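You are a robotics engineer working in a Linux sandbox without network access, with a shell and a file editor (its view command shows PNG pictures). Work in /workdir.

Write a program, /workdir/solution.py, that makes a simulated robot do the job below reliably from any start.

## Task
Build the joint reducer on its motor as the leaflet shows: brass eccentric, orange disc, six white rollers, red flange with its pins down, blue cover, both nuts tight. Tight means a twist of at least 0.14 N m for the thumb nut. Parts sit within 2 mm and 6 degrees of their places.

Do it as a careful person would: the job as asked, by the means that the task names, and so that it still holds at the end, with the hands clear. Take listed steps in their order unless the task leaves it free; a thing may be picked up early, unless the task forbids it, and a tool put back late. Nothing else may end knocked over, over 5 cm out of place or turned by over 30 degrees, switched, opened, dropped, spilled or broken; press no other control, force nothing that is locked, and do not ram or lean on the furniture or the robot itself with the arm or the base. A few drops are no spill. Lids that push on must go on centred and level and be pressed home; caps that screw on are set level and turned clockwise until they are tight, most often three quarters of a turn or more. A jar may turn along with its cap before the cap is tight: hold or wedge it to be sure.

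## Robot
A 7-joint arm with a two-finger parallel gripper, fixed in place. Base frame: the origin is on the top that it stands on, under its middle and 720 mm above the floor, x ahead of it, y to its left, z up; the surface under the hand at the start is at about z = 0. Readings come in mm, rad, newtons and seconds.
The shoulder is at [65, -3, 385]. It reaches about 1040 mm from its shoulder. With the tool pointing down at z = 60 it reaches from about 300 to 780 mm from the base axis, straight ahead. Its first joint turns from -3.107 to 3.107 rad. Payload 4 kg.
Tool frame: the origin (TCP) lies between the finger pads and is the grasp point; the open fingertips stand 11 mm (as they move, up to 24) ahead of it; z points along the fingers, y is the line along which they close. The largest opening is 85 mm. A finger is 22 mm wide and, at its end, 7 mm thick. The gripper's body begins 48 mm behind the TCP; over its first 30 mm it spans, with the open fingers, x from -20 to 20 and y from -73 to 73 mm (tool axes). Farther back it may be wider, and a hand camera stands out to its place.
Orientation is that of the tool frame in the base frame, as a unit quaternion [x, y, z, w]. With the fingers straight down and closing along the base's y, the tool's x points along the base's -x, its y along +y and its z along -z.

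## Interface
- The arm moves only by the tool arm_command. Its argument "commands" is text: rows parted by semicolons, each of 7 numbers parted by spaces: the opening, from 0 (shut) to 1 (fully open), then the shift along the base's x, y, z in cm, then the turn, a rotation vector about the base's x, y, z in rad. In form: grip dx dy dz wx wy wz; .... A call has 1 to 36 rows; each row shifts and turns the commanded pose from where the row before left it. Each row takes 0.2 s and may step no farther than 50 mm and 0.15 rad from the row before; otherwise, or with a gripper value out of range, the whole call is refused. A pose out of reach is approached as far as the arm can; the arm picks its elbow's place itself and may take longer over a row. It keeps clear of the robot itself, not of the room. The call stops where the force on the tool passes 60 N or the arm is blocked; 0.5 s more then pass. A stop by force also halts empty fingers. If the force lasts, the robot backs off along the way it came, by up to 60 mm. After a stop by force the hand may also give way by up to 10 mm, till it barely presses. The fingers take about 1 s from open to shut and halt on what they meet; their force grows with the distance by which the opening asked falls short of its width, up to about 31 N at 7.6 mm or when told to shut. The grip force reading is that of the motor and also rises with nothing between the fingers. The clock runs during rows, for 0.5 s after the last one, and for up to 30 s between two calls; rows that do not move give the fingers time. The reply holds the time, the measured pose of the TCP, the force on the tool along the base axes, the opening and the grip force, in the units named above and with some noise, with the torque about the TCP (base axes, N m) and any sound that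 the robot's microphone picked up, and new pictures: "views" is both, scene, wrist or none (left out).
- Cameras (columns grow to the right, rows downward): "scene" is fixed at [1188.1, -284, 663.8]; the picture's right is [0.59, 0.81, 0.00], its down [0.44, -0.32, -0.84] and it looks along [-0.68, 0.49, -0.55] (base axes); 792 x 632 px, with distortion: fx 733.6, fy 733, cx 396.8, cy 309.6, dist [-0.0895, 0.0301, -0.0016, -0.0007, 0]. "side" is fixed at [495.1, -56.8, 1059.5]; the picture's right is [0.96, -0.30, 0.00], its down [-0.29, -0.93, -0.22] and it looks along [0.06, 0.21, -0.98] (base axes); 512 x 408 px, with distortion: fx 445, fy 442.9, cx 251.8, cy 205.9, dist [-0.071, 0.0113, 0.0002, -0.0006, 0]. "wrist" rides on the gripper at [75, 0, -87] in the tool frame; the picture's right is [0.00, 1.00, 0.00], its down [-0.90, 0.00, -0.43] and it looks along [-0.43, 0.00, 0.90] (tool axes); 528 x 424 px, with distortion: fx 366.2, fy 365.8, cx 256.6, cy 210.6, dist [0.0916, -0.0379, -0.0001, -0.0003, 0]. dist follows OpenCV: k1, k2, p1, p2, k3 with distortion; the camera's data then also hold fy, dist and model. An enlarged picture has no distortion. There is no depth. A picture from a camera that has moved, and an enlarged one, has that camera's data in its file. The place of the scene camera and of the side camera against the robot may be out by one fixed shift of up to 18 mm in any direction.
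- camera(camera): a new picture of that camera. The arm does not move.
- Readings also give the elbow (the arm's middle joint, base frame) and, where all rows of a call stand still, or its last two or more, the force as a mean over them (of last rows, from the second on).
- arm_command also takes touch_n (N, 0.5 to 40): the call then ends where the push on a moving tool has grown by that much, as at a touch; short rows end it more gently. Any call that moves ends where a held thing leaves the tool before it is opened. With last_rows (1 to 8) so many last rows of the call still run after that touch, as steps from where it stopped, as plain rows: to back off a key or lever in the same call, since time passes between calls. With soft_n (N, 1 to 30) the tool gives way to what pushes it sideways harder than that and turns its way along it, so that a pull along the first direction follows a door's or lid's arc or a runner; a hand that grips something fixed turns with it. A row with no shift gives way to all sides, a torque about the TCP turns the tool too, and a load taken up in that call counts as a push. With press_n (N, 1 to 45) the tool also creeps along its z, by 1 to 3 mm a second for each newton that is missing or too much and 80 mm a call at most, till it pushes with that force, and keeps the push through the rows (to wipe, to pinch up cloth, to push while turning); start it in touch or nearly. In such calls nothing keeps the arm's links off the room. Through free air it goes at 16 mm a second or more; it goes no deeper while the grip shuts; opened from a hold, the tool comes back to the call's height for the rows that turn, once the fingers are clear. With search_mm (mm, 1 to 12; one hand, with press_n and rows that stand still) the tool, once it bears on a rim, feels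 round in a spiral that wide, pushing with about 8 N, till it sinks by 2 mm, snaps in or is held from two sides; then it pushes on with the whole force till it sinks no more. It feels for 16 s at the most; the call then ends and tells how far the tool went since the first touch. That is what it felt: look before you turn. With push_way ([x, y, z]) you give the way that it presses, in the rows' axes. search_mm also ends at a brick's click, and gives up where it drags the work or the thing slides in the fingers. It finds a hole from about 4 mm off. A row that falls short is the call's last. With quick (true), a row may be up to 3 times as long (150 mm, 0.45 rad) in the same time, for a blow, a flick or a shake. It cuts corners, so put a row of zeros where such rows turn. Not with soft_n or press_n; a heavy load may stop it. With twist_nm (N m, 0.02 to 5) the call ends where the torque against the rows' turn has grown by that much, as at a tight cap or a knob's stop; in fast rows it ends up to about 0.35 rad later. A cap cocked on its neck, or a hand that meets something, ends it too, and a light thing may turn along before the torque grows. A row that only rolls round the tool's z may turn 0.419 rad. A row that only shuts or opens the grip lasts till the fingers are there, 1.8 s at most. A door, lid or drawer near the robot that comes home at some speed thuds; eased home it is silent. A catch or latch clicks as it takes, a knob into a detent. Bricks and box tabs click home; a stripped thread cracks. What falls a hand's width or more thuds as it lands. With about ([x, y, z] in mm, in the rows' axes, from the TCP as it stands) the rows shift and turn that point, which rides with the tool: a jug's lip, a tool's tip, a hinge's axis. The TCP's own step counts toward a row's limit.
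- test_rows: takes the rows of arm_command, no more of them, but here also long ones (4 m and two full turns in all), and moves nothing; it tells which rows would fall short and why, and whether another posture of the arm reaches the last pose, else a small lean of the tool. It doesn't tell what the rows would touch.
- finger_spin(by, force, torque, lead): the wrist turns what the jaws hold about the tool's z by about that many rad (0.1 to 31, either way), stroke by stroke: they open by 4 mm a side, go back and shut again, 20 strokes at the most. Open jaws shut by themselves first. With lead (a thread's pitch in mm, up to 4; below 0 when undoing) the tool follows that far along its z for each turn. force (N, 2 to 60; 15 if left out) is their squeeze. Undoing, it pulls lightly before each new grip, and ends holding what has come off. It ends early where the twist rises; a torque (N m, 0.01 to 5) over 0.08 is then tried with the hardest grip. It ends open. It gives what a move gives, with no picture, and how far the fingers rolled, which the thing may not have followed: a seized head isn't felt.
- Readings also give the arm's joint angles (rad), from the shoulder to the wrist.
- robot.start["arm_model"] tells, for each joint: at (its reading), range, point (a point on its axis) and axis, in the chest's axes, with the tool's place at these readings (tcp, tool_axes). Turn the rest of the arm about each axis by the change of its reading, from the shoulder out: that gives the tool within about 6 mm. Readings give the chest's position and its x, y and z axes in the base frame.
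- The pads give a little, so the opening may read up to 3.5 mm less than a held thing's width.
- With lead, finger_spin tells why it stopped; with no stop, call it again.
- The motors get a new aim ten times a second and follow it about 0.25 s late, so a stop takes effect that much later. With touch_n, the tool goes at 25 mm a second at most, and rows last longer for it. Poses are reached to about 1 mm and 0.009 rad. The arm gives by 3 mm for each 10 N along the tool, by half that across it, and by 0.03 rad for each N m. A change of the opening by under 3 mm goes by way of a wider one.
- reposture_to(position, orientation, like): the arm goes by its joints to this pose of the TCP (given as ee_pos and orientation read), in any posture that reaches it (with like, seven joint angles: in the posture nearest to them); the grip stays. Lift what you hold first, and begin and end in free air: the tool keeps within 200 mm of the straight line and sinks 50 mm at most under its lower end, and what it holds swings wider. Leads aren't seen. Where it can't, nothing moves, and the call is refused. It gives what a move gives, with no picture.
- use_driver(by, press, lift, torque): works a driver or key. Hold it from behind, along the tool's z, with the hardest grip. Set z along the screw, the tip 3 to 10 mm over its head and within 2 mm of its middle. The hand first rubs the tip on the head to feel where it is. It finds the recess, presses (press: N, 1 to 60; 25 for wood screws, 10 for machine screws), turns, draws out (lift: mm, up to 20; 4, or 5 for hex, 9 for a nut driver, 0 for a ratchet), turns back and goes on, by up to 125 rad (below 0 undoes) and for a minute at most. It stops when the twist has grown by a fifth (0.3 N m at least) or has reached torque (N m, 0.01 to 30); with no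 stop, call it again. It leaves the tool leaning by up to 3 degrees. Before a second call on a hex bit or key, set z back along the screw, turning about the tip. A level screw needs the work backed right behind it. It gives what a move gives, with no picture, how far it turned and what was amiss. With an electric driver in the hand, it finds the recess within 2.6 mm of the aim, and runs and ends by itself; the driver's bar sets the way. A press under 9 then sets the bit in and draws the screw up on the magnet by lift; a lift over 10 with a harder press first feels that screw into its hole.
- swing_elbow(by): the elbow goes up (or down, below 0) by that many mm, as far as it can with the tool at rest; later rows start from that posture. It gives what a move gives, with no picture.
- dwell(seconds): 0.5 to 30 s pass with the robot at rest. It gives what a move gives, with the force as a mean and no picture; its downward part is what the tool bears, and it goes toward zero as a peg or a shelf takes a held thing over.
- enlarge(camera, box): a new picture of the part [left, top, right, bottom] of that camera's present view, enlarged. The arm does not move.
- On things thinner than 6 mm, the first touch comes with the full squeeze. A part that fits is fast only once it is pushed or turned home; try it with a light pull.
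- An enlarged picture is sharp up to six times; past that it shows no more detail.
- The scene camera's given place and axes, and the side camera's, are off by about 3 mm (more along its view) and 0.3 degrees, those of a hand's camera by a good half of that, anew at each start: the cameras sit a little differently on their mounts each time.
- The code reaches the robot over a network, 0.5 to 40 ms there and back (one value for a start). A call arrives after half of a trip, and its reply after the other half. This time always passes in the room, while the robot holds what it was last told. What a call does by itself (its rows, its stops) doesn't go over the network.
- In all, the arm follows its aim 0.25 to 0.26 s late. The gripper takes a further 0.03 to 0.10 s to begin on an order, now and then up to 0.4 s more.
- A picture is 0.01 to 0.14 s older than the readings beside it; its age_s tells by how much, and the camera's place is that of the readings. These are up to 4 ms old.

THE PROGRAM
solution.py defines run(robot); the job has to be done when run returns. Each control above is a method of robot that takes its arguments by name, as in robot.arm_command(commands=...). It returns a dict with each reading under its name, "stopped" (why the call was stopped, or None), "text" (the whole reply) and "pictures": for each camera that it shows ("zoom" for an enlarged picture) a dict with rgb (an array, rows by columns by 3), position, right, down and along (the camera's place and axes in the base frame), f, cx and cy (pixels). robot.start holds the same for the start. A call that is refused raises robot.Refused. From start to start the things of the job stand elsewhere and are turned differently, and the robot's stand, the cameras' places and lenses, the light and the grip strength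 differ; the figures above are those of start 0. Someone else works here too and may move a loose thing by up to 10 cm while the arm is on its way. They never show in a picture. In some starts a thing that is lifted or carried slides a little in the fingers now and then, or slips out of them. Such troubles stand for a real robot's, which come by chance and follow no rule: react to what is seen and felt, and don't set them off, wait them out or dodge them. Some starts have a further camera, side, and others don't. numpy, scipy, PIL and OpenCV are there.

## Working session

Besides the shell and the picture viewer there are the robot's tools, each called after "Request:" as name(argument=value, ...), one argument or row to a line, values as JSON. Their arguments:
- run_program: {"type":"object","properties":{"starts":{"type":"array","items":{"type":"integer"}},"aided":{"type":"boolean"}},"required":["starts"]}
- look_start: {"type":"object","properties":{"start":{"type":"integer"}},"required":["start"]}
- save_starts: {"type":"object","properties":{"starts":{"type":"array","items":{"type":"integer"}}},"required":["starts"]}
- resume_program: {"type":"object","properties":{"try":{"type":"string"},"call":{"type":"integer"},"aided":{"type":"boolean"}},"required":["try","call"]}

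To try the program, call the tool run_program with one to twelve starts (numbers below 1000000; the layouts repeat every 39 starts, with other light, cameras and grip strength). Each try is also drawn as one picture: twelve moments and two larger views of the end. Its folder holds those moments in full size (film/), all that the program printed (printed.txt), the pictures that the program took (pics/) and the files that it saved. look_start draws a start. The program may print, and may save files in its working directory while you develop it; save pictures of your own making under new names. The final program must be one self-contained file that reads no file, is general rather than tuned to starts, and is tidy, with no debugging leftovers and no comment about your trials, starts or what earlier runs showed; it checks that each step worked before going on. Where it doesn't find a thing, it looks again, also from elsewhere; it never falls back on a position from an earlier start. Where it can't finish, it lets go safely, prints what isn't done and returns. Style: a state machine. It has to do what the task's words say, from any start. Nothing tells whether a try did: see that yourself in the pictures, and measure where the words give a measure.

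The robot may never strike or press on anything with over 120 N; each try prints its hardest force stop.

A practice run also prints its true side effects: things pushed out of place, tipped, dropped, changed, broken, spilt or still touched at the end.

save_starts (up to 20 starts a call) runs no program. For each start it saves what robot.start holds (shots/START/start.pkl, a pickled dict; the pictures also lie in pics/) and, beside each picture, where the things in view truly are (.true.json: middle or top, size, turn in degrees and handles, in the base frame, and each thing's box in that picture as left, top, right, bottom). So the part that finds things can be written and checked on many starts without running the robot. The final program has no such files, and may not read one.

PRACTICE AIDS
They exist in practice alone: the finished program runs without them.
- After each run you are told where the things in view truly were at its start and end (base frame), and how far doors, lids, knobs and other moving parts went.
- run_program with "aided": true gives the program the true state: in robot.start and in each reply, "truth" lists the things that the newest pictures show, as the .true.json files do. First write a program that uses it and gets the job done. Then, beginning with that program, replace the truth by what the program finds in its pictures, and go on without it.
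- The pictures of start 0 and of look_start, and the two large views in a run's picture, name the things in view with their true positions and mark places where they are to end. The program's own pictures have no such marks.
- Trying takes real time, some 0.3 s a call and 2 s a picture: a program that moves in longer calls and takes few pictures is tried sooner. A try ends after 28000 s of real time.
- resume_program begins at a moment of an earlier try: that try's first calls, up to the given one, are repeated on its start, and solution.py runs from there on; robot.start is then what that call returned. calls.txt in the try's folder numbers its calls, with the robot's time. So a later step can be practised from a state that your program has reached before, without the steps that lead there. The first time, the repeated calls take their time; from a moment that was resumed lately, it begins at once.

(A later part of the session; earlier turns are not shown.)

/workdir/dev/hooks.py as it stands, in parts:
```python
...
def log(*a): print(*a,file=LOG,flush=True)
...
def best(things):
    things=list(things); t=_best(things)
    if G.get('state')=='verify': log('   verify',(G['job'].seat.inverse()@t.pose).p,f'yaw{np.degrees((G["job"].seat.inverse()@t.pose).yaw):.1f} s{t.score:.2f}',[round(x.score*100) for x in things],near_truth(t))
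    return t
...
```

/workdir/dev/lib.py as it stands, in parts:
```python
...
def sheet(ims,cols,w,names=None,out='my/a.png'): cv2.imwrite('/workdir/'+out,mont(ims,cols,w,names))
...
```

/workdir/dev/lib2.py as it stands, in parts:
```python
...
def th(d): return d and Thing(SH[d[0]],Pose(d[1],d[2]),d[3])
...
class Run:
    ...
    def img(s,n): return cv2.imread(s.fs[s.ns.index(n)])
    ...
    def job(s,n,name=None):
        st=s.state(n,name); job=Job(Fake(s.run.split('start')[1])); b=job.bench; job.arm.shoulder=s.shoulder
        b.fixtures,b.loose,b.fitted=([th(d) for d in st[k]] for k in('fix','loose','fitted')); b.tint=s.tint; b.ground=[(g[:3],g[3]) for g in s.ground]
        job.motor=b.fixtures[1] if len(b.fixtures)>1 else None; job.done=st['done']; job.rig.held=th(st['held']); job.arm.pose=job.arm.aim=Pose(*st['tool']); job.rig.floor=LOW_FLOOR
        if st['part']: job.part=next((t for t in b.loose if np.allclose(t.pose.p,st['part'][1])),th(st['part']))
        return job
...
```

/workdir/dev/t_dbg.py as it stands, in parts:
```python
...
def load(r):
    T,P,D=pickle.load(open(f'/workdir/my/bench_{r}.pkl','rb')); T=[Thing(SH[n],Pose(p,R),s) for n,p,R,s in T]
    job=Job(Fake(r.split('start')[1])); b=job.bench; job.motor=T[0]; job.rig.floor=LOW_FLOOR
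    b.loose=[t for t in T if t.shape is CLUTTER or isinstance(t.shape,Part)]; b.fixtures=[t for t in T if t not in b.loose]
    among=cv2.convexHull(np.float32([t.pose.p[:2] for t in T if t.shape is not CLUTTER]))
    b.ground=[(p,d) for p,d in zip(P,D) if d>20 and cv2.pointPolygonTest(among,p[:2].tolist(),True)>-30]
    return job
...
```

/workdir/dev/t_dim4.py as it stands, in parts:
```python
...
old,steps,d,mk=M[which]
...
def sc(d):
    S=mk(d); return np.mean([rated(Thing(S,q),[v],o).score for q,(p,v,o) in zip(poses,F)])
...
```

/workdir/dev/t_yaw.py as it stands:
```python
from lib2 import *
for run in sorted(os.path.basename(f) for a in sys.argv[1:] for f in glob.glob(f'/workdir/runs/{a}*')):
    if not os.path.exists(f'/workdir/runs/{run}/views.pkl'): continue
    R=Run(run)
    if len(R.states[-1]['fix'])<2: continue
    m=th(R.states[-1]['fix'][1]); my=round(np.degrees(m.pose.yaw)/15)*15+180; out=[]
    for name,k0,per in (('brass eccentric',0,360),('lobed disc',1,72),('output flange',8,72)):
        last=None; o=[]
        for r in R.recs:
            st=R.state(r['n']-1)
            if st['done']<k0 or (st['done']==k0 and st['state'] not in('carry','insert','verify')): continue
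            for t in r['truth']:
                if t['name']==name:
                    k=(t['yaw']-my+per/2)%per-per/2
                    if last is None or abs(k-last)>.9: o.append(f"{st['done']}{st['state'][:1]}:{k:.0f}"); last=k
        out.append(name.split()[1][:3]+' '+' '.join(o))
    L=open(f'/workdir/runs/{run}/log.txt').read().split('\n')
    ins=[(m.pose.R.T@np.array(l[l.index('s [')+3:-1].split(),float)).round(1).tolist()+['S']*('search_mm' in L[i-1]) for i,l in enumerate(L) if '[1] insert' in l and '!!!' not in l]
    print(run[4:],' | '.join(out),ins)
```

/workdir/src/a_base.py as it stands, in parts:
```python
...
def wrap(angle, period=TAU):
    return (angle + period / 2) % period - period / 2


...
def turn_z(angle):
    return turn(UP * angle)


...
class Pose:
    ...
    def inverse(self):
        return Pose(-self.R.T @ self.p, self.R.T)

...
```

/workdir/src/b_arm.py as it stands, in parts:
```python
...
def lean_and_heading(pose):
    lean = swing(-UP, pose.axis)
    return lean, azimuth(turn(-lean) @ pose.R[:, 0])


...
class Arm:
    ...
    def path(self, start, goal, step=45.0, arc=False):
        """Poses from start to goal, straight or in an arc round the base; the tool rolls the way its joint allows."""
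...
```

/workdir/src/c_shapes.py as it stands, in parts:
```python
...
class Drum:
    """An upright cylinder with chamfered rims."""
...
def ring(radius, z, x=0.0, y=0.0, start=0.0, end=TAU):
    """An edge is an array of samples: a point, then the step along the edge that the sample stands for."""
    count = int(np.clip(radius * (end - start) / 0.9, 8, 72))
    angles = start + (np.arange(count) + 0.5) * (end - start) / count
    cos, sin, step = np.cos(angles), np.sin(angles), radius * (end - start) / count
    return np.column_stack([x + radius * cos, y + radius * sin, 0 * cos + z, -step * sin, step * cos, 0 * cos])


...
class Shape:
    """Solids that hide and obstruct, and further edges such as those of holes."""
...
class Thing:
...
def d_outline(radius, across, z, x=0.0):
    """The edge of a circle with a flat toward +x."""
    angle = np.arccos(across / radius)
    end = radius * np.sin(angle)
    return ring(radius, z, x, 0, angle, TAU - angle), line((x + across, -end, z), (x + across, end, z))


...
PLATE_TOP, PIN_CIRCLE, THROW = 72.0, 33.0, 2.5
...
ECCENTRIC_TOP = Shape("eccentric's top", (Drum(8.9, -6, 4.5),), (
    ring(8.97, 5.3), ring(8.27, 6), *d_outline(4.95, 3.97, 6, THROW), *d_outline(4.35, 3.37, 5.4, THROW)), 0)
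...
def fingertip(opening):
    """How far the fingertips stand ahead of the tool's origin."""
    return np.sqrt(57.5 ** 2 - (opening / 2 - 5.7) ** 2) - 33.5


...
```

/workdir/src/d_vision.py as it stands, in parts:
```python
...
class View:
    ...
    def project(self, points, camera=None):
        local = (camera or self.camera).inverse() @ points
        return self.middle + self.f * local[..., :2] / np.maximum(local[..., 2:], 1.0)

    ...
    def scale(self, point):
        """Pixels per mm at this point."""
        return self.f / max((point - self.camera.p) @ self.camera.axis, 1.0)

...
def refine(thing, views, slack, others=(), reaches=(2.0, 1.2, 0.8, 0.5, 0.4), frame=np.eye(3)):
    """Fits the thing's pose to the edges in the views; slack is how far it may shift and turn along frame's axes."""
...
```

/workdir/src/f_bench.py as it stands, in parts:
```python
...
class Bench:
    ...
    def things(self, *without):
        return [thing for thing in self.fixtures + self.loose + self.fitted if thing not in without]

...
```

Request:
run_program(
  starts=[274,277,281,284,285,286,287,288],
  aided=true,
)

```text
start 274: the program ran to its end; ended at 1072 s after 497 calls; force stops 0; side effects: none; picture: runs/024_start274/film.png
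truly, at the start (base frame, mm): brass eccentric middle [536.0, 68.0, 6.0], turned -64.0 degrees; lobed disc middle [686.0, 254.0, 22.0], turned 12.0 degrees; ring roller middle [615.0, 205.0, 10.0], turned -22.0 degrees; ring roller middle [672.0, 365.0, 10.0], turned -139.0 degrees; ring roller middle [262.0, 94.0, 10.0], turned -30.0 degrees; ring roller middle [276.0, 349.0, 10.0], turned 33.0 degrees; ring roller middle [488.0, 384.0, 10.0], turned 146.0 degrees; ring roller middle [527.0, 365.0, 10.0], turned -70.0 degrees; output flange middle [807.0, 55.0, 20.0], turned -132.0 degrees; reducer cover middle [797.0, 274.0, 9.0], turned -69.0 degrees; thumb nut middle [592.0, 313.0, 13.0], turned -88.0 degrees; thumb nut middle [384.0, 44.0, 13.0], turned 82.0 degrees; disc holder middle [686.0, 223.0, 11.0], turned -3.0 degrees; peg holder middle [360.0, 215.0, 8.0], turned 0.0 degrees
truly, at the end (base frame, mm): brass eccentric middle [527.0, 205.0, 78.0], turned -1.0 degrees; lobed disc middle [526.0, 205.0, 77.0], turned 0.0 degrees; ring roller middle [492.0, 205.0, 82.0], turned -141.0 degrees; ring roller middle [558.0, 206.0, 82.0], turned -110.0 degrees; ring roller middle [508.0, 234.0, 82.0], turned -42.0 degrees; ring roller middle [542.0, 234.0, 82.0], turned -85.0 degrees; ring roller middle [542.0, 177.0, 82.0], turned 85.0 degrees; ring roller middle [508.0, 177.0, 82.0], turned 66.0 degrees; output flange middle [525.0, 205.0, 95.0], turned 72.0 degrees; reducer cover middle [525.0, 206.0, 101.0], turned -180.0 degrees; thumb nut middle [492.0, 205.0, 111.0], turned -124.0 degrees; thumb nut middle [558.0, 205.0, 111.0], turned 32.0 degrees; disc holder middle [686.0, 223.0, 11.0], turned -3.0 degrees; peg holder middle [360.0, 215.0, 8.0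], turned 0.0 degrees; reducer leaflet middle [608.0, 515.0, 133.0], turned 0.0 degrees
The reducer is built.
calls 497 cpu 137

start 277: the program ran to its end; ended at 1024 s after 446 calls; force stops 0; side effects: none; picture: runs/024_start277/film.png
truly, at the start (base frame, mm): brass eccentric middle [535.0, 400.0, 6.0], turned 71.0 degrees; lobed disc middle [696.0, 182.0, 22.0], turned -20.0 degrees; ring roller middle [524.0, 126.0, 10.0], turned 73.0 degrees; ring roller middle [301.0, 147.0, 19.0], turned 81.0 degrees; ring roller middle [485.0, 376.0, 10.0], turned 109.0 degrees; ring roller middle [213.0, 177.0, 10.0], turned -88.0 degrees; ring roller middle [453.0, -12.0, 10.0], turned 2.0 degrees; ring roller middle [474.0, 151.0, 10.0], turned -60.0 degrees; output flange middle [665.0, 389.0, 20.0], turned -73.0 degrees; reducer cover middle [821.0, 368.0, 9.0], turned 158.0 degrees; thumb nut middle [438.0, 363.0, 13.0], turned -16.0 degrees; thumb nut middle [238.0, 320.0, 13.0], turned 61.0 degrees; peg holder middle [342.0, 217.0, 8.0], turned 8.0 degrees; power connector middle [195.0, 240.0, 11.0], turned -5.0 degrees; plug-in relay middle [145.0, 310.0, 17.0], turned 6.0 degrees; motor connector middle [140.0, 225.0, 11.0], turned 3.0 degrees
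truly, at the end (base frame, mm): brass eccentric middle [528.0, 255.0, 78.0], turned 0.0 degrees; lobed disc middle [526.0, 255.0, 77.0], turned 0.0 degrees; ring roller middle [509.0, 226.0, 82.0], turned -46.0 degrees; ring roller middle [558.0, 255.0, 82.0], turned 82.0 degrees; ring roller middle [541.0, 227.0, 82.0], turned -130.0 degrees; ring roller middle [509.0, 284.0, 82.0], turned -176.0 degrees; ring roller middle [541.0, 284.0, 82.0], turned -102.0 degrees; ring roller middle [492.0, 255.0, 82.0], turned -164.0 degrees; output flange middle [525.0, 256.0, 95.0], turned 144.0 degrees; reducer cover middle [525.0, 255.0, 101.0], turned 59.0 degrees; thumb nut middle [492.0, 255.0, 111.0], turned -53.0 degrees; thumb nut middle [558.0, 255.0, 111.0], turned 17.0 degrees; disc holder middle [679.0, 155.0, 11.0], turned -35.0 degrees; reducer leaflet middle [479.0, 553.0, 133.0], turned 6.0 degrees; peg holder middle [342.0, 217.0, 8.0], turned 8.0 degrees
The reducer is built.
calls 446 cpu 139

start 281: the program ran to its end; ended at 1149 s after 518 calls; force stops 0; side effects: none; picture: runs/024_start281/film.png
truly, at the start (base frame, mm): brass eccentric middle [590.0, 207.0, 6.0], turned 177.0 degrees; lobed disc middle [650.0, 352.0, 22.0], turned 44.0 degrees; ring roller middle [335.0, 293.0, 19.0], turned 61.0 degrees; ring roller middle [345.0, 53.0, 10.0], turned -177.0 degrees; ring roller middle [430.0, 230.0, 10.0], turned 37.0 degrees; ring roller middle [552.0, 347.0, 10.0], turned 65.0 degrees; ring roller middle [437.0, 311.0, 10.0], turned 100.0 degrees; ring roller middle [507.0, 426.0, 10.0], turned -157.0 degrees; output flange middle [500.0, 150.0, 20.0], turned 10.0 degrees; reducer cover middle [804.0, 320.0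, 9.0], turned 89.0 degrees; thumb nut middle [486.0, 324.0, 13.0], turned 56.0 degrees; thumb nut middle [427.0, 392.0, 13.0], turned -44.0 degrees; peg holder middle [346.0, 259.0, 8.0], turned 0.0 degrees
truly, at the end (base frame, mm): brass eccentric middle [527.0, 255.0, 78.0], turned 2.0 degrees; lobed disc middle [527.0, 253.0, 77.0], turned 72.0 degrees; ring roller middle [541.0, 283.0, 82.0], turned -29.0 degrees; ring roller middle [509.0, 284.0, 82.0], turned 42.0 degrees; ring roller middle [492.0, 255.0, 82.0], turned -55.0 degrees; ring roller middle [542.0, 226.0, 82.0], turned -24.0 degrees; ring roller middle [508.0, 226.0, 82.0], turned -21.0 degrees; ring roller middle [558.0, 255.0, 82.0], turned 82.0 degrees; output flange middle [525.0, 255.0, 95.0], turned -144.0 degrees; reducer cover middle [526.0, 255.0, 101.0], turned -60.0 degrees; thumb nut middle [492.0, 255.0, 111.0], turned -70.0 degrees; thumb nut middle [558.0, 255.0, 111.0], turned -96.0 degrees; disc holder middle [667.0, 326.0, 11.0], turned 29.0 degrees; peg holder middle [346.0, 259.0, 8.0], turned 0.0 degrees; reducer leaflet middle [603.0, 583.0, 133.0], turned 0.0 degrees
The reducer is built.
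calls 518 cpu 158 0:find_motor: is nowhere to be seen 5:pick:the roller has moved 5:inspect:ler where one was seen 7:set_down:ped out of the fingers 7:set_down:ped out of the fingers

start 284: the program ran to its end; ended at 1173 s after 720 calls; force stops 0; side effects: none; picture: runs/024_start284/film.png
truly, at the start (base frame, mm): brass eccentric middle [391.0, 496.0, 6.0], turned -22.0 degrees; lobed disc middle [383.0, 694.0, 22.0], turned 62.0 degrees; ring roller middle [279.0, 258.0, 10.0], turned -146.0 degrees; ring roller middle [294.0, 663.0, 10.0], turned 99.0 degrees; ring roller middle [190.0, 583.0, 10.0], turned -45.0 degrees; ring roller middle [284.0, 732.0, 10.0], turned 15.0 degrees; ring roller middle [168.0, 638.0, 10.0], turned -7.0 degrees; output flange middle [320.0, 441.0, 20.0], turned 20.0 degrees; reducer cover middle [511.0, 513.0, 9.0], turned 60.0 degrees; thumb nut middle [398.0, 425.0, 13.0], turned 149.0 degrees; thumb nut middle [126.0, 363.0, 22.0], turned -23.0 degrees; peg holder middle [112.0, 409.0, 8.0], turned 47.0 degrees; power connector middle [39.0, 308.0, 11.0], turned 40.0 degrees
truly, at the end (base frame, mm): brass eccentric middle [263.0, 553.0, 78.0], turned 44.0 degrees; lobed disc middle [262.0, 552.0, 77.0], turned 46.0 degrees; ring roller middle [253.0, 583.0, 82.0], turned 161.0 degrees; ring roller middle [293.0, 543.0, 82.0], turned 84.0 degrees; ring roller middle [238.0, 528.0, 82.0], turned -103.0 degrees; ring roller middle [229.0, 560.0, 82.0], turned 63.0 degrees; ring roller middle [285.0, 575.0, 82.0], turned 119.0 degrees; ring roller middle [270.0, 520.0, 82.0], turned -118.0 degrees; output flange middle [262.0, 552.0, 95.0], turned -27.0 degrees; reducer cover middle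 [262.0, 552.0, 101.0], turned 105.0 degrees; thumb nut middle [412.0, 486.0, 11.0], turned 179.0 degrees; thumb nut middle [238.0, 528.0, 111.0], turned -29.0 degrees; disc holder middle [407.0, 674.0, 11.0], turned 47.0 degrees; peg holder middle [112.0, 409.0, 8.0], turned 47.0 degrees; reducer leaflet middle [87.0, 833.0, 133.0], turned 46.0 degrees
Not done: nut
calls 720 cpu 184 1:set_down:ped out of the fingers 2:pick:the roller has moved 5:pick:ped out of the fingers 6:carry:ped out of the fingers 6:verify:ler is not on its seat 9:carry:ped out of the fingers 10:pick:the nut has moved 11:inspect:nut where one was seen 11:carry:ped out of the fingers 11:inspect:get a view of the part 11:inspect:get a view of the part 11:inspect:get a view of the part 11:inspect:get a vie

start 285: the program ran to its end; ended at 557 s after 377 calls; force stops 0; side effects: none; picture: runs/024_start285/film.png
truly, at the start (base frame, mm): brass eccentric middle [386.0, 118.0, 6.0], turned -174.0 degrees; lobed disc middle [752.0, 337.0, 22.0], turned 17.0 degrees; ring roller middle [619.0, 142.0, 10.0], turned 7.0 degrees; ring roller middle [565.0, 102.0, 10.0], turned 66.0 degrees; ring roller middle [450.0, 378.0, 10.0], turned -26.0 degrees; ring roller middle [654.0, 179.0, 10.0], turned -122.0 degrees; ring roller middle [640.0, 383.0, 10.0], turned 42.0 degrees; ring roller middle [694.0, 127.0, 10.0], turned -40.0 degrees; output flange middle [554.0, 151.0, 20.0], turned 177.0 degrees; reducer cover middle [825.0, 152.0, 9.0], turned 151.0 degrees; thumb nut middle [529.0, 359.0, 13.0], turned 130.0 degrees; thumb nut middle [433.0, 426.0, 13.0], turned 55.0 degrees; plug-in relay middle [195.0, 310.0, 17.0], turned 6.0 degrees; mainboard leaflet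 middle [45.0, 579.0, 133.0], turned 0.0 degrees; power connector middle [245.0, 240.0, 11.0], turned -5.0 degrees; motor connector middle [190.0, 225.0, 11.0], turned 3.0 degrees
truly, at the end (base frame, mm): brass eccentric middle [577.0, 255.0, 78.0], turned 2.0 degrees; lobed disc middle [577.0, 257.0, 77.0], turned -72.0 degrees; ring roller middle [558.0, 227.0, 82.0], turned 157.0 degrees; ring roller middle [592.0, 226.0, 82.0], turned 7.0 degrees; ring roller middle [591.0, 284.0, 82.0], turned 80.0 degrees; ring roller middle [542.0, 255.0, 82.0], turned 43.0 degrees; ring roller middle [608.0, 256.0, 82.0], turned 72.0 degrees; ring roller middle [807.0, 177.0, 13.0], turned -110.0 degrees; output flange middle [554.0, 151.0, 20.0], turned 177.0 degrees; reducer cover middle [825.0, 152.0, 9.0], turned 151.0 degrees; thumb nut middle [529.0, 359.0, 13.0], turned 130.0 degrees; thumb nut middle [433.0, 426.0, 13.0], turned 55.0 degrees; mainboard leaflet middle [45.0, 579.0, 133.0], turned 0.0 degrees; plug-in relay middle [195.0, 310.0, 17.0], turned 6.0 degrees; motor connector middle [190.0, 225.0, 11.0], turned 3.0 degrees; power connector middle [245.0, 240.0, 11.0], turned -5.0 degrees
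Not done: roller, flange, cover, nut, nut
calls 377 cpu 123 7:carry:ped out of the fingers 7:verify:ler is not on its seat 7:inspect:ler where one was seen 7:inspect:ler where one was seen 7:inspect:get a view of the part 7:inspect:ler where one was seen 7:inspect:get a view of the part 7:inspect:get a view of the part 7:inspect:get a view of the part 7:inspect:get a view of the part 7:inspect:get a view of the part 7:inspect:get a view of the part 7:inspe

start 286: the program ran to its end; ended at 1151 s after 535 calls; force stops 0; side effects: none; picture: runs/024_start286/film.png
truly, at the start (base frame, mm): brass eccentric middle [625.0, 177.0, 6.0], turned 39.0 degrees; lobed disc middle [722.0, 254.0, 22.0], turned -4.0 degrees; ring roller middle [227.0, 204.0, 10.0], turned -112.0 degrees; ring roller middle [390.0, 316.0, 10.0], turned 75.0 degrees; ring roller middle [474.0, 340.0, 10.0], turned 14.0 degrees; ring roller middle [355.0, 319.0, 10.0], turned 9.0 degrees; ring roller middle [278.0, 257.0, 7.0], turned -117.0 degrees; ring roller middle [431.0, 398.0, 10.0], turned 30.0 degrees; output flange middle [747.0, 411.0, 20.0], turned 1.0 degrees; reducer cover middle [559.0, 388.0, 9.0], turned -7.0 degrees; thumb nut middle [274.0, 366.0, 13.0], turned -86.0 degrees; thumb nut middle [451.0, 116.0, 13.0], turned 10.0 degrees; peg holder middle [349.0, 201.0, 8.0], turned -3.0 degrees; reducer leaflet middle [513.0, 576.0, 133.0], turned 1.0 degrees
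truly, at the end (base frame, mm): brass eccentric middle [528.0, 255.0, 78.0], turned 2.0 degrees; lobed disc middle [526.0, 255.0, 77.0], turned 0.0 degrees; ring roller middle [541.0, 284.0, 82.0], turned 129.0 degrees; ring roller middle [509.0, 226.0, 82.0], turned -31.0 degrees; ring roller middle [492.0, 255.0, 82.0], turned -151.0 degrees; ring roller middle [558.0, 255.0, 82.0], turned 9.0 degrees; ring roller middle [508.0, 284.0, 82.0], turned -96.0 degrees; ring roller middle [541.0, 226.0, 82.0], turned -29.0 degrees; output flange middle [525.0, 255.0, 95.0], turned -143.0 degrees; reducer cover middle [525.0, 255.0, 101.0], turned -59.0 degrees; thumb nut middle [492.0, 255.0, 111.0], turned -122.0 degrees; thumb nut middle [558.0, 255.0, 111.0], turned -39.0 degrees; disc holder middle [713.0, 224.0, 11.0], turned -19.0 degrees; peg holder middle [349.0, 201.0, 8.0], turned -3.0 degrees; reducer leaflet middle [513.0, 576.0, 133.0], turned 1.0 degrees
The reducer is built.
calls 535 cpu 158 7:carry:ped out of the fingers 9:carry:ped out of the fingers 10:inspect:nut where one was seen

start 287: the program ran to its end; ended at 1142 s after 529 calls; force stops 0; side effects: none; picture: runs/024_start287/film.png
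truly, at the start (base frame, mm): brass eccentric middle [815.0, 425.0, 6.0], turned 157.0 degrees; lobed disc middle [687.0, 240.0, 22.0], turned 3.0 degrees; ring roller middle [364.0, 265.0, 19.0], turned 141.0 degrees; ring roller middle [326.0, 377.0, 10.0], turned -6.0 degrees; ring roller middle [315.0, 140.0, 10.0], turned 43.0 degrees; ring roller middle [433.0, 75.0, 10.0], turned 52.0 degrees; ring roller middle [472.0, 160.0, 10.0], turned -111.0 degrees; ring roller middle [484.0, 357.0, 10.0], turned -129.0 degrees; output flange middle [782.0, 125.0, 20.0], turned -148.0 degrees; reducer cover middle [784.0, 360.0, 9.0], turned 24.0 degrees; thumb nut middle [585.0, 315.0, 13.0], turned -166.0 degrees; thumb nut middle [627.0, 415.0, 13.0], turned -146.0 degrees; disc holder middle [682.0, 208.0, 11.0], turned -12.0 degrees; peg holder middle [360.0, 265.0, 8.0], turned 0.0 degrees
truly, at the end (base frame, mm): brass eccentric middle [527.0, 256.0, 78.0], turned 6.0 degrees; lobed disc middle [525.0, 255.0, 77.0], turned 0.0 degrees; ring roller middle [541.0, 227.0, 82.0], turned 82.0 degrees; ring roller middle [541.0, 284.0, 82.0], turned -110.0 degrees; ring roller middle [508.0, 284.0, 82.0], turned -32.0 degrees; ring roller middle [558.0, 256.0, 82.0], turned -39.0 degrees; ring roller middle [492.0, 255.0, 82.0], turned 143.0 degrees; ring roller middle [508.0, 226.0, 82.0], turned 66.0 degrees; output flange middle [525.0, 256.0, 95.0], turned 0.0 degrees; reducer cover middle [525.0, 255.0, 101.0], turned 119.0 degrees; thumb nut middle [492.0, 255.0, 111.0], turned 141.0 degrees; thumb nut middle [558.0, 255.0, 111.0], turned 163.0 degrees; disc holder middle [682.0, 208.0, 11.0], turned -12.0 degrees; peg holder middle [360.0, 265.0,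 8.0], turned 0.0 degrees; reducer leaflet middle [465.0, 561.0, 133.0], turned -2.0 degrees
The reducer is built.
calls 529 cpu 148

start 288: the program ran to its end; ended at 1077 s after 511 calls; force stops 0; side effects: none; picture: runs/024_start288/film.png
truly, at the start (base frame, mm): brass eccentric middle [459.0, 332.0, 6.0], turned -52.0 degrees; lobed disc middle [680.0, 356.0, 22.0], turned -8.0 degrees; ring roller middle [218.0, 206.0, 10.0], turned 172.0 degrees; ring roller middle [259.0, 291.0, 10.0], turned -37.0 degrees; ring roller middle [309.0, 468.0, 10.0], turned 79.0 degrees; ring roller middle [519.0, 99.0, 10.0], turned -42.0 degrees; ring roller middle [623.0, 129.0, 10.0], turned -1.0 degrees; ring roller middle [572.0, 87.0, 10.0], turned -122.0 degrees; output flange middle [856.0, 106.0, 20.0], turned -178.0 degrees; reducer cover middle [826.0, 303.0, 9.0], turned 159.0 degrees; thumb nut middle [500.0, 389.0, 13.0], turned 126.0 degrees; thumb nut middle [507.0, 142.0, 13.0], turned 26.0 degrees; peg holder middle [360.0, 265.0, 8.0], turned 0.0 degrees; disc holder middle [669.0, 326.0, 11.0], turned -23.0 degrees; reducer leaflet middle [610.0, 571.0, 133.0], turned -3.0 degrees
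truly, at the end (base frame, mm): brass eccentric middle [528.0, 255.0, 78.0], turned 2.0 degrees; lobed disc middle [527.0, 257.0, 77.0], turned -73.0 degrees; ring roller middle [508.0, 283.0, 82.0], turned 128.0 degrees; ring roller middle [558.0, 255.0, 82.0], turned -52.0 degrees; ring roller middle [541.0, 283.0, 82.0], turned -116.0 degrees; ring roller middle [492.0, 255.0, 82.0], turned -133.0 degrees; ring roller middle [508.0, 226.0, 82.0], turned -120.0 degrees; ring roller middle [542.0, 226.0, 82.0], turned 178.0 degrees; output flange middle [525.0, 255.0, 95.0], turned -73.0 degrees; reducer cover middle [525.0, 255.0, 101.0], turned 0.0 degrees; thumb nut middle [558.0, 255.0, 111.0], turned 90.0 degrees; thumb nut middle [492.0, 255.0, 111.0], turned -29.0 degrees; disc holder middle [669.0, 326.0, 11.0], turned -23.0 degrees; peg holder middle [360.0, 265.0, 8.0], turned 0.0 degrees; reducer leaflet middle [610.0, 571.0, 133.0], turned -3.0 degrees
The reducer is built.
calls 511 cpu 137 4:pick:did not get the roller 4:inspect:ler where one was seen
```

```bash
cd /workdir && for s in 274 277 281 284 286 287 288; do echo -n "$s: "; grep -h "shaft\|touch_n': 2" runs/024_start$s/log.txt | sed "s/ arm_command.* p \[.* \([0-9.]*\) *\] w.*/ z\1/; s/  */ /g" | tr '\n' ';'; echo; done; cd dev; export OMP_NUM_THREADS=1; python3 t_yaw.py 024; cd ..; grep -n "" runs/024_start285/log.txt | sed -n '/\[7\] pick/,$p' | head -60 | cut -c1-200
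```

```text
274:  shaft 289 -23.0 true 2.0; 293 z105.8; shaft 299 0.1 true -1.0;
277:  shaft 299 2.0 true 1.9; 302 z; shaft 308 -8.8 true 1.9; 313 z105.9; shaft 319 0.6 true -0.1;
281:  shaft 375 4.1 true 3.2; 381 z106.2; shaft 387 1.7 true 2.2;
284:  shaft 439 -0.7 true 0.1; 443 z105.9; shaft 450 -11.7 true -10.9; 454 z105.9; shaft 460 -10.1 true -9.9; 465 z; shaft 471 -9.1 true -8.9; 474 z105.9; shaft 481 -1.5 true -0.9;
286:  shaft 341 1.5 true []; 347 z105.9; shaft 353 0.6 true [];
287:  shaft 311 5.3 true 7.1; 314 z105.7; shaft 320 6.0 true 7.1; 324 z105.9; shaft 330 6.4 true 7.1; 335 z; shaft 341 7.5 true 7.1; 344 z105.8; shaft 350 4.8 true 7.1; 355 z105.8; shaft 361 7.1 true 6.1;
288:  shaft 339 1.7 true 2.1; 345 z; shaft 351 0.2 true 2.1;
start274 ecc 0c:0 0v:1 1v:2 8c:-1 | dis 1c:0 | fla 8c:0 [[0.2, 0.6, 0.9]]
start277 ecc 0c:0 0v:1 1v:2 8c:0 | dis 1c:0 1v:1 6v:0 | fla 8c:1 8v:0 [[0.6, 0.2, -1.0, 'S']]
start281 ecc 0c:0 0v:-1 1v:4 2v:3 8c:2 | dis 1c:0 3v:1 5v:0 | fla 8c:0 [[-0.6, 0.1, 0.2, 'S']]
start284 ecc 0c:-1 1v:0 8c:-11 8c:-10 8c:-9 8c:-1 | dis 1c:0 4v:1 6v:0 8v:1 | fla 8c:0 [[-0.1, 0.1, 0.5]]
start285 ecc 0c:0 1v:2 | dis 1c:0 | fla  [[-0.8, 0.1, 0.1]]
start286 ecc 0c:1 1v:2 | dis 1c:0 | fla 9v:1 [[-0.5, 0.0, 0.4, 'S']]
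start287 ecc 0c:0 1v:7 8c:6 | dis 1c:1 6v:0 | fla 8c:0 [[0.3, -0.4, -0.6, 'S']]
start288 ecc 0c:2 0v:1 1v:2 | dis 1c:0 8c:-1 | fla 8c:0 9v:-1 [[-0.4, -0.2, 0.6]]
113:292-301 [7] pick 0s 
114:      302 arm_command {} p [559.5 280.2 151.4] w 0.0 |  heard: thud stopped in row 12: the held thing left the tool; the commanded pose is now the measured one
115:301-302 [7] carry 1s !!! Dropped: the part slipped out of the fingers
116:302-302 [7] recover 0s 
117:   verify [-0.4  0.  -0.5] yaw0.0 s0.06 [6, -5, -4, -7, -4, -5, -11, -8, -7, -11] err[15.6 27.4 -0.5] truetilt 0
118:302-303 [7] verify 1s !!! Trouble: the roller is not on its seat
119:303-303 [7] recover 0s 
120:303-308 [7] search 1s 
121:308-308 [7] choose 0s roll[184 307   9]t66s59
122:   ident [312, 310] roll[184 306   7]t88s36 d [-0.3 -1.  -2.1] err[-358.1   50.7  -74.9] truetilt 0
123:308-312 [7] inspect 2s !!! Trouble: there is no roller where one was seen
124:312-312 [7] recover 0s 
125:312-312 [7] choose 0s roll[184 307   9]t66s59
126:   stock + clut[242 238   0]  - 
127:312-340 [7] survey 7s moto[574 254   0]t0s100 leaf[502 469   0]t0s72 leaf[ 42 480   0]t0s85 peg [409 264   0]t0s75 disc[753 304   0]t0s72 ground7019
128:340-340 [7] choose 0s roll[184 307   9]t66s59
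129:   stock + disc[ 176 -157   28]t91s64 disc[ 264 -336   25]t52s91 clut[1123  449    0] roll[185 303  12]t73s62 roll[1219  232    7]t90s52 clut[1126  552    0] roll[137 311   6]t85s48 clut[100 216  
130:340-368 [7] survey 16s moto[574 254   0]t0s100 leaf[502 469   0]t0s72 leaf[ 42 480   0]t0s85 peg [409 264   0]t0s75 disc[753 304   0]t0s72 ground11875
131:368-368 [7] choose 0s roll[185 303  12]t73s62
132:   ident [372, 370] roll[183 306   7]t88s28 d [-1.8  3.3 -4.6] err[-358.5   51.   -75.1] truetilt 0
133:368-372 [7] inspect 2s !!! Trouble: there is no roller where one was seen
134:372-372 [7] recover 0s 
135:372-372 [7] choose 0s roll[1219  232    7]t90s52
136:372-372 [7] inspect 0s !!! Trouble: the camera cannot get a view of the part
137:372-372 [7] recover 0s 
138:372-372 [7] choose 0s roll[137 311   6]t85s48
139:   ident [376, 374] roll[139 308   9]t79s33 d [ 1.9 -2.6  2.4] err[-402.9   53.2  -73.5] truetilt 0
140:372-376 [7] inspect 2s !!! Trouble: there is no roller where one was seen
141:376-376 [7] recover 0s 
142:376-376 [7] choose 0s roll[1219  232    7]t90s52
143:376-376 [7] inspect 0s !!! Trouble: the camera cannot get a view of the part
144:376-376 [7] recover 0s 
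145:376-376 [7] choose 0s roll[1219  232    7]t90s52
146:376-376 [7] inspect 0s !!! Trouble: the camera cannot get a view of the part
147:376-376 [7] recover 0s 
148:376-376 [7] choose 0s roll[1219  232    7]t90s52
149:376-376 [7] inspect 0s !!! Trouble: the camera cannot get a view of the part
150:376-376 [7] recover 0s 
151:376-376 [7] choose 0s roll[1219  232    7]t90s52
152:376-376 [7] inspect 0s !!! Trouble: the camera cannot get a view of the part
153:376-376 [7] recover 0s 
154:376-376 [7] choose 0s roll[1219  232    7]t90s52
155:376-376 [7] inspect 0s !!! Trouble: the camera cannot get a view of the part
156:376-376 [7] recover 0s 
157:376-376 [7] choose 0s roll[1219  232    7]t90s52
158:376-376 [7] inspect 0s !!! Trouble: the camera cannot get a view of the part
159:376-376 [7] recover 0s 
160:376-376 [7] choose 0s roll[1219  232    7]t90s52
161:376-376 [7] inspect 0s !!! Trouble: the camera cannot get a view of the part
162:376-376 [7] give_up 0s 
163:376-377 [7] park 0s 
```

```bash
cd /workdir && grep -n "" runs/024_start284/log.txt | sed -n '/\[11\] choose/,$p' | head -48 | cut -c1-200; head -8 runs/024_start281/log.txt | cut -c1-200;  grep -B6 -A8 "did not get" runs/024_start288/log.txt | cut -c1-200
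```

```text
250:609-609 [11] choose 0s nut[399 426  13]t0s59
251:   ident [614, 612] roll[400 420   7]t89s1 d [ 0.8 -6.  -6. ] err[ 106.6 -123.3  -75. ] truetilt 0
252:609-614 [11] inspect 2s !!! Trouble: there is no nut where one was seen
253:614-614 [11] recover 0s 
254:614-618 [11] search 1s 
255:618-618 [11] choose 0s nut[399 426  13]t0s59
256:   stock + clut[ 39 306   0] clut[ 10 259   0]  - 
257:618-646 [11] survey 6s moto[262 552   0]t0s100 leaf[156 768   0]t0s64 leaf[-275  337    0]t0s83 peg [112 409   0]t0s73 disc[407 674   0]t0s81 ground5420
258:646-646 [11] choose 0s nut[399 426  13]t0s59
259:   stock + clut[ 516 1079    0] roll[736 988   7]t97s42 nut[436 367   9]t70s45 nut[ 445 1158   14]t48s48 roll[-84 280  10]t75s46 clut[  7 261   0] clut[-48 190   0] clut[-146  173    0] clut[-118 
260:646-674 [11] survey 12s moto[262 552   0]t0s100 leaf[156 768   0]t0s64 leaf[-275  337    0]t0s83 peg [112 409   0]t0s73 disc[407 674   0]t0s81 ground9967
261:674-674 [11] choose 0s nut[436 367   9]t70s45
262:   ident [678, 676] nut[433 365  10]t71s56 d [-3.4 -1.9  0.9] err[ 0.6 -0.2 -0.9] truetilt 71
263:674-679 [11] inspect 2s 
264:679-679 [11] plan 1s seat=False lean28 m1.70 w25 o34 h[ 0.5  0.  21.5]
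265:   held 687 [-0.1 -0.2 21.9] d [-0.8 -0.2 -0. ] [-0.   0.2 -0. ] s0.48 w24.5 err[ 1.3  0.1 -1. ] truetilt 71
266:679-688 [11] pick 0s 
267:   held 690 [-0.8 -0.2 22.8] d [-0.7 -0.1  1. ] [-0.   0.6 -0. ] s0.57 w24.5 err[ 0.4  0.5 -1.2] truetilt 1
268:688-696 [11] set_down 1s 
269:   ident [701, 699] nut[449 408  13]t0s55 d [0.7 0.1 1.4] err[0.8 1.  0. ] truetilt 0
270:696-702 [11] inspect 1s 
271:702-702 [11] plan 1s seat=True lean0 m1.75 w25 o34 h[ 0.   0.  28.6]
272:   held 709 [-0.1 -0.4 29.8] d [-0.  -0.4 -0. ] [ 0.1  0.3 -0. ] s0.49 w24.8 err[0.9 1.  0. ] truetilt 1
273:702-710 [11] pick 0s 
274:      711 arm_command {} p [322.  544.8 151.2] w 0.0 |  stopped in row 9: the held thing left the tool; the commanded pose is now the measured one
275:710-711 [11] carry 1s !!! Dropped: the part slipped out of the fingers
276:711-711 [11] recover 0s 
277:711-718 [11] search 1s 
278:718-718 [11] choose 0s nut[ 445 1158   14]t48s48
279:718-718 [11] inspect 0s !!! Trouble: the camera cannot get a view of the part
280:718-718 [11] recover 0s 
281:718-718 [11] choose 0s nut[ 445 1158   14]t48s48
282:718-718 [11] inspect 0s !!! Trouble: the camera cannot get a view of the part
283:718-718 [11] recover 0s 
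284:718-718 [11] choose 0s nut[ 445 1158   14]t48s48
285:718-718 [11] inspect 0s !!! Trouble: the camera cannot get a view of the part
286:718-718 [11] recover 0s 
287:718-718 [11] choose 0s nut[ 445 1158   14]t48s48
288:718-718 [11] inspect 0s !!! Trouble: the camera cannot get a view of the part
289:718-718 [11] recover 0s 
290:718-718 [11] choose 0s nut[ 445 1158   14]t48s48
291:718-718 [11] inspect 0s !!! Trouble: the camera cannot get a view of the part
292:718-718 [11] recover 0s 
293:718-718 [11] choose 0s nut[ 445 1158   14]t48s48
294:718-718 [11] inspect 0s !!! Trouble: the camera cannot get a view of the part
295:718-718 [11] recover 0s 
296:718-718 [11] choose 0s nut[ 445 1158   14]t48s48
297:718-718 [11] inspect 0s !!! Trouble: the camera cannot get a view of the part
   UNTWIST [448.4 106.2 395. ] [-0.4  0.4 -0.9  1.6  0.3  1.3  2.6]
0-2 [0] start 0s 
2-30 [0] find_motor 23s !!! Trouble: the motor is nowhere to be seen
30-30 [0] recover 0s 
30-37 [0] find_motor 5s 
37-46 [0] measure_motor 2s 
   stock + cove[805 321  10]t0s83 disc[652 355  21]t0s85 flan[500 151  21]t0s81 disc[ 267 -142   25]t51s52 ecce[590 208   5]t0s61 roll[431 232  10]t0s76 nut[488 326  14]t0s69 nut[428 392  13]t0s69 rol
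46-74 [0] survey 21s moto[526 256   0]t0s100 leaf[604 487   0]t0s70 leaf[ -5 485   0]t0s80 peg [347 260   0]t0s79 disc[668 326   0]t0s72 ground3726
   verify [ 0.2 -0.1  0.6] yaw-0.0 s0.70 [70, 25, 18, 2, -6, 6, 1, 2, 1, -2] err[1.  1.1 0.6] truetilt 0
152-154 [4] verify 1s 
154-154 [4] choose 0s roll[573  88  10]t0s81
   ident [159, 157] roll[572  88  10]t0s67 d [-0.3 -0.3  0.2] err[0.4 0.7 0.4] truetilt 0
154-160 [4] inspect 1s 
160-160 [4] plan 2s seat=True lean0 m1.75 w14 o23 h[ 0.  0. 27.]
160-169 [4] pick 0s !!! Trouble: the fingers did not get the roller
169-170 [4] recover 0s 
170-170 [4] choose 0s roll[572  88  10]t0s67
   ident [175, 173] roll[571  89   7]t91s1 d [-1.3  1.4 -2.9] err[ 9.1 64.1 -2.9] truetilt 0
170-175 [4] inspect 2s !!! Trouble: there is no roller where one was seen
175-175 [4] recover 0s 
   stock + roll[564  25  10]t0s80  - 
175-179 [4] search 1s 
179-179 [4] choose 0s roll[564  25  10]t0s80
```

```bash
cd /workdir/dev && export OMP_NUM_THREADS=1; cat > t_trim.py <<'E'
from lib2 import *
for run in sorted(os.path.basename(f) for a in sys.argv[1:] for f in glob.glob(f'/workdir/runs/{a}*')):
    R=Run(run); T=pickle.load(open(f'/workdir/runs/{run}/trace.pkl','rb'))
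    for a,b in zip(R.states,R.states[1:]):
        if a['state']=='trim':
            m=th(a['fix'][1]); t=[x for x in T if a['n']<x[0]<=b['n']]; bias=a['tool'][0]-np.array([x for x in T if x[0]<=a['n']][-1][1])
            def f(x):
                P=m.pose.inverse()@Pose(np.array(x[1])+bias,Rotation.from_quat(x[2]).as_matrix()); return f"{P.p[0]:.1f},{P.p[1]:.1f},{P.p[2]+fingertip(x[4]):.0f}".rsplit(',',1)[0]+f",{P.p[2]-fingertip(x[4]):.1f} h{np.degrees(lean_and_heading(P)[1]):.0f} w{x[4]}"
            print(run[4:],a['n'],' | '.join(f(x) for x in t[-6:-1]))
E
python3 t_trim.py 024
```

```text
start274 289 -3.9,0.3,84.7 h-60 w23.3 | -2.7,0.0,85.8 h-60 w23.3 | -1.6,0.1,82.3 h-60 w23.3 | -2.3,-0.3,83.8 h-60 w14.7 | -2.2,-0.3,83.9 h-60 w22.8
start277 299 -2.3,-0.0,98.7 h-60 w23.0 | -2.2,0.1,85.2 h-60 w23.0 | -2.3,-0.1,82.7 h-60 w23.0 | -2.7,-0.1,83.4 h-60 w16.1 | -2.2,-0.3,82.9 h-60 w22.7
start277 308 -1.6,-0.1,84.9 h-60 w22.7 | -2.5,-0.2,85.3 h-60 w22.7 | -3.0,-0.4,82.6 h-60 w22.7 | -2.2,-0.1,83.6 h-60 w15.6 | -2.4,-0.1,82.8 h-60 w23.3
start281 375 -1.6,-0.3,83.5 h-60 w22.4 | -2.3,-0.0,85.4 h-60 w22.4 | -2.7,0.6,82.9 h-60 w22.4 | -3.0,0.3,83.9 h-60 w14.8 | -2.7,0.6,82.6 h-60 w23.0
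start284 439 -2.7,-0.4,85.7 h-60 w22.8 | -2.3,-0.6,82.6 h-60 w22.8 | -2.4,-0.5,83.2 h-60 w16.9 | -2.6,-0.2,83.3 h-70 w16.1 | -2.4,-0.2,83.3 h-70 w23.0
start284 450 -1.5,0.2,85.1 h-60 w23.0 | -2.2,0.1,85.0 h-60 w23.0 | -3.3,-0.2,82.6 h-60 w23.0 | -2.7,0.1,83.6 h-60 w16.1 | -2.3,-0.0,82.6 h-60 w22.7
start284 460 -1.5,-0.2,85.5 h-60 w22.7 | -2.6,0.3,84.4 h-60 w22.7 | -2.7,-0.0,82.7 h-60 w22.7 | -2.7,0.2,83.5 h-60 w16.0 | -3.7,0.4,82.8 h-60 w22.7
start284 471 -2.9,0.1,84.4 h-60 w22.7 | -3.1,-0.2,82.6 h-60 w22.7 | -2.7,-0.0,83.0 h-60 w16.9 | -2.4,-0.5,83.9 h-52 w15.1 | -2.4,-0.5,84.1 h-52 w23.2
start286 341 -2.9,-0.3,85.7 h-60 w22.6 | -2.6,0.0,85.7 h-60 w22.6 | -2.4,0.2,82.5 h-60 w22.6 | -2.6,-0.2,83.8 h-60 w15.9 | -1.9,0.7,82.6 h-60 w23.5
start287 311 -1.8,0.8,98.2 h-60 w22.7 | -2.2,-0.2,85.8 h-60 w22.7 | -2.7,0.5,82.2 h-60 w22.7 | -2.9,0.2,83.5 h-60 w15.6 | -2.8,0.4,82.5 h-60 w23.2
start287 320 -1.8,-0.1,84.1 h-60 w23.2 | -2.1,-0.2,85.1 h-60 w23.2 | -1.8,0.1,82.4 h-60 w23.2 | -2.2,0.2,84.4 h-60 w12.7 | -1.7,0.8,82.4 h-60 w22.7
start287 330 -1.9,0.3,85.8 h-60 w22.7 | -2.4,0.2,85.6 h-60 w22.7 | -3.5,0.2,82.5 h-60 w22.7 | -3.2,0.6,83.7 h-60 w15.3 | -3.2,0.5,82.9 h-60 w23.3
start287 341 -1.8,1.0,98.8 h-60 w23.3 | -2.5,0.4,85.3 h-60 w23.3 | -1.4,0.3,82.3 h-60 w23.3 | -1.8,0.3,84.2 h-60 w12.8 | -1.4,0.1,82.7 h-60 w23.0
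start287 350 -3.7,-1.1,85.8 h-60 w23.0 | -2.7,0.1,85.5 h-60 w23.0 | -2.2,0.1,82.3 h-60 w23.0 | -2.5,-0.2,83.8 h-60 w15.8 | -2.4,-0.2,82.7 h-60 w23.2
start288 339 -3.5,-1.0,85.4 h-60 w22.9 | -4.0,1.0,85.5 h-60 w22.9 | -2.8,0.1,82.6 h-60 w22.9 | -2.8,0.1,83.7 h-60 w15.5 | -2.8,0.2,82.5 h-60 w23.2
```

```bash
cd /workdir/dev && export OMP_NUM_THREADS=1; cat > t_ecc3.py <<'E'
from lib2 import *
ims=[]
for run,n in (('024_start274',289),('024_start274',299),('024_start287',350),('024_start284',450),('024_start281',375),('024_start288',339),('024_start277',299),('024_start286',341)):
    R=Run(run); job=R.job(n-1,'check_eccentric'); v=R[n]; e=job.bench.fitted[0]; c=v.project(e.pose@(0,0,6)).astype(int); h=int(13*v.scale(e.pose.p))
    ims.append(cv2.resize(R.img(n)[c[1]-h:c[1]+h,c[0]-h:c[0]+h],(400,400),interpolation=cv2.INTER_CUBIC))
sheet(ims,4,400)
E
python3 t_ecc3.py
```

```text
(no output)
```

View /workdir/my/a.png

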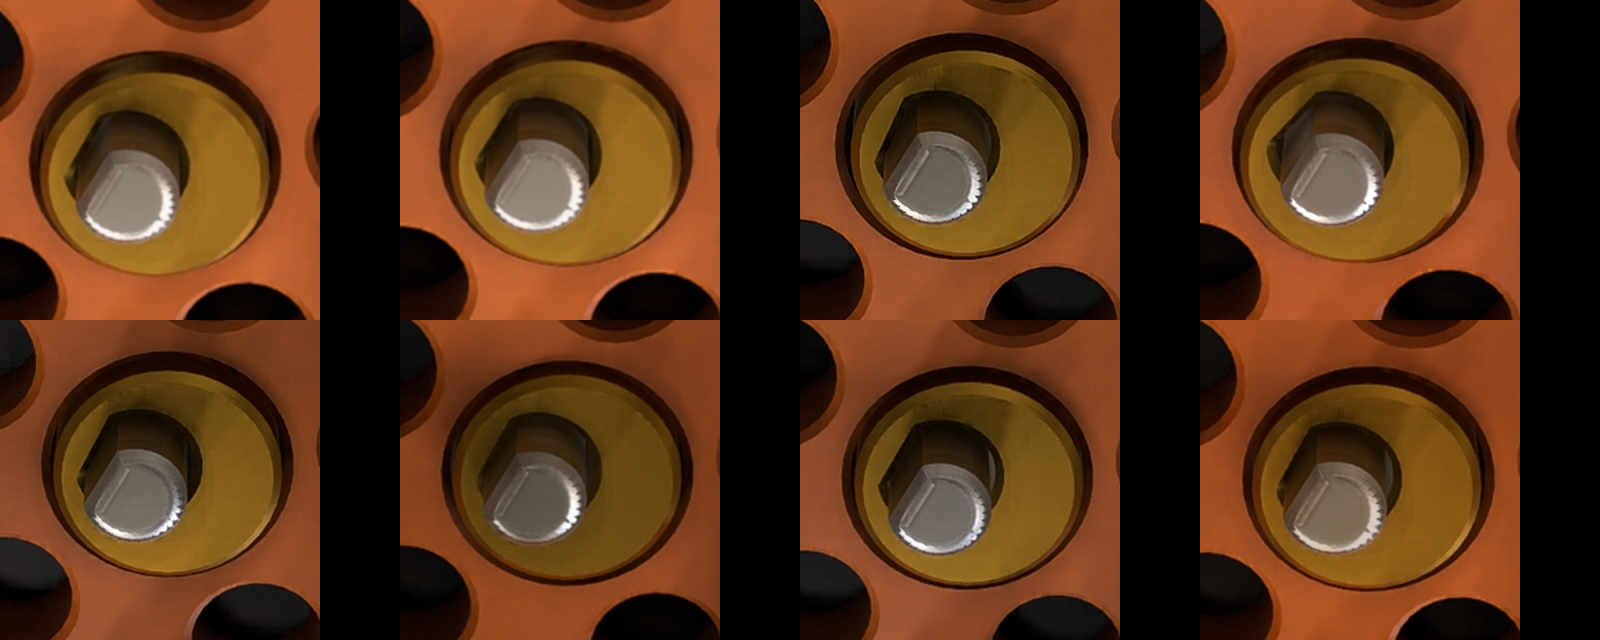

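```bash
cd /workdir/dev && export OMP_NUM_THREADS=1; cat > t_ecc2.py <<'E'
from lib2 import *
data=[]
for run in sorted(os.path.basename(f) for a in sys.argv[1:] for f in glob.glob(f'/workdir/runs/{a}_*')):
    R=Run(run); ns=[int(l.split()[1]) for l in open(f'/workdir/runs/{run}/log.txt') if l.startswith('   shaft')]
    for n in ns[:4]:
        job=R.job(n-1); v=R[n]; m=job.motor; my=round(np.degrees(m.pose.yaw)/15)*15+180
        tr=[(t['yaw']-my+180)%360-180 for t in v.truth if t['name']=='brass eccentric']
        if tr and (m.pose.inverse()@v.camera.p)[0]>0: data.append((run,n,job,v,tr[0]))
print([int(d[4]) for d in data])
body=(Drum(8.9,-6,4.5),)
D=d_outline(4.95,3.97,6,THROW)
for name,S in dict(now=ECCENTRIC_TOP,D=Shape('t',body,D,0),Do=Shape('t',body,(*D,ring(8.97,5.3)),0),Doo=Shape('t',body,(*D,ring(8.97,5.3),ring(8.27,6)),0),
        DDo=Shape('t',body,(*D,D[1],D[1],ring(8.97,5.3)),0),DD=Shape('t',body,(*D,D[1],D[1]),0)).items():
  for sl in (.1,.3):
    errs=[];sc=[];gap=[]
    for run,n,job,v,tr in data:
        m=job.motor; e=job.bench.fitted[0]; others=job.bench.things(e)
        fits=[refine(Thing(S,m.pose@Pose(np.zeros(3),turn_z(y))@Pose(np.array([-THROW,0,78]))),[v],(.7,.7,.5,0,0,sl),others,reaches=(1.2,.8,.5,.4,.3)) for y in np.arange(-.36,.37,.09)]
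        b=best(fits); errs.append(np.degrees(wrap(b.pose.yaw-m.pose.yaw))-tr); sc.append(b.score)
        gap.append(b.score-max([f.score for f in fits if abs(wrap(f.pose.yaw-b.pose.yaw))>.08],default=0))
    print(name,sl,'score %.2f/%.2f gap %.2f rms %.2f'%(np.mean(sc),np.min(sc),np.min(gap),np.sqrt(np.mean(np.square(errs)))),' '.join(map(str,np.round(errs).astype(int))))
E
python3 t_ecc2.py 020 022 024
```

```text
[2, -1, 2, 2, 0, 3, 2, 0, -11, -10, -9, 7, 7, 7, 7, 2, 2]
now 0.1 score 0.72/0.51 gap 0.02 rms 6.66 -25 1 0 -11 1 1 0 -1 -1 0 0 -2 -1 -1 1 0 -2
now 0.3 score 0.72/0.47 gap 0.03 rms 5.76 -20 0 0 -13 0 0 0 0 0 0 0 0 0 -1 0 0 -1
D 0.1 score 0.56/0.19 gap 0.01 rms 8.08 3 4 3 22 24 0 2 -1 0 -2 -2 -1 0 1 0 1 1
D 0.3 score 0.55/0.18 gap 0.01 rms 9.09 6 6 0 24 28 0 2 -1 1 1 0 0 0 1 0 1 0
Do 0.1 score 0.74/0.52 gap 0.00 rms 6.82 -26 2 3 5 -9 1 1 -1 -1 -1 1 -2 -1 0 -1 -1 1
Do 0.3 score 0.74/0.54 gap 0.00 rms 6.09 -23 1 4 4 -7 1 1 0 0 0 0 0 0 0 0 0 0
Doo 0.1 score 0.73/0.45 gap 0.00 rms 7.87 -25 1 0 -12 -16 0 0 -1 -1 0 0 -1 -1 -1 0 0 -2
Doo 0.3 score 0.73/0.45 gap 0.00 rms 7.12 -27 0 0 -9 -7 0 0 0 0 0 0 0 0 0 0 0 0
DDo 0.1 score 0.75/0.49 gap 0.01 rms 6.33 -15 1 0 -13 -16 1 2 -1 -1 0 3 0 0 0 0 0 0
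DDo 0.3 score 0.75/0.46 gap 0.01 rms 6.07 -2 1 0 -13 -21 0 0 0 0 0 0 0 0 0 0 0 0
DD 0.1 score 0.61/0.25 gap 0.00 rms 2.81 1 4 1 -10 -1 0 2 -1 0 -1 -1 -2 1 1 0 1 0
DD 0.3 score 0.61/0.25 gap 0.01 rms 2.91 0 1 0 -11 -4 0 2 0 0 0 1 0 1 0 0 0 0
```

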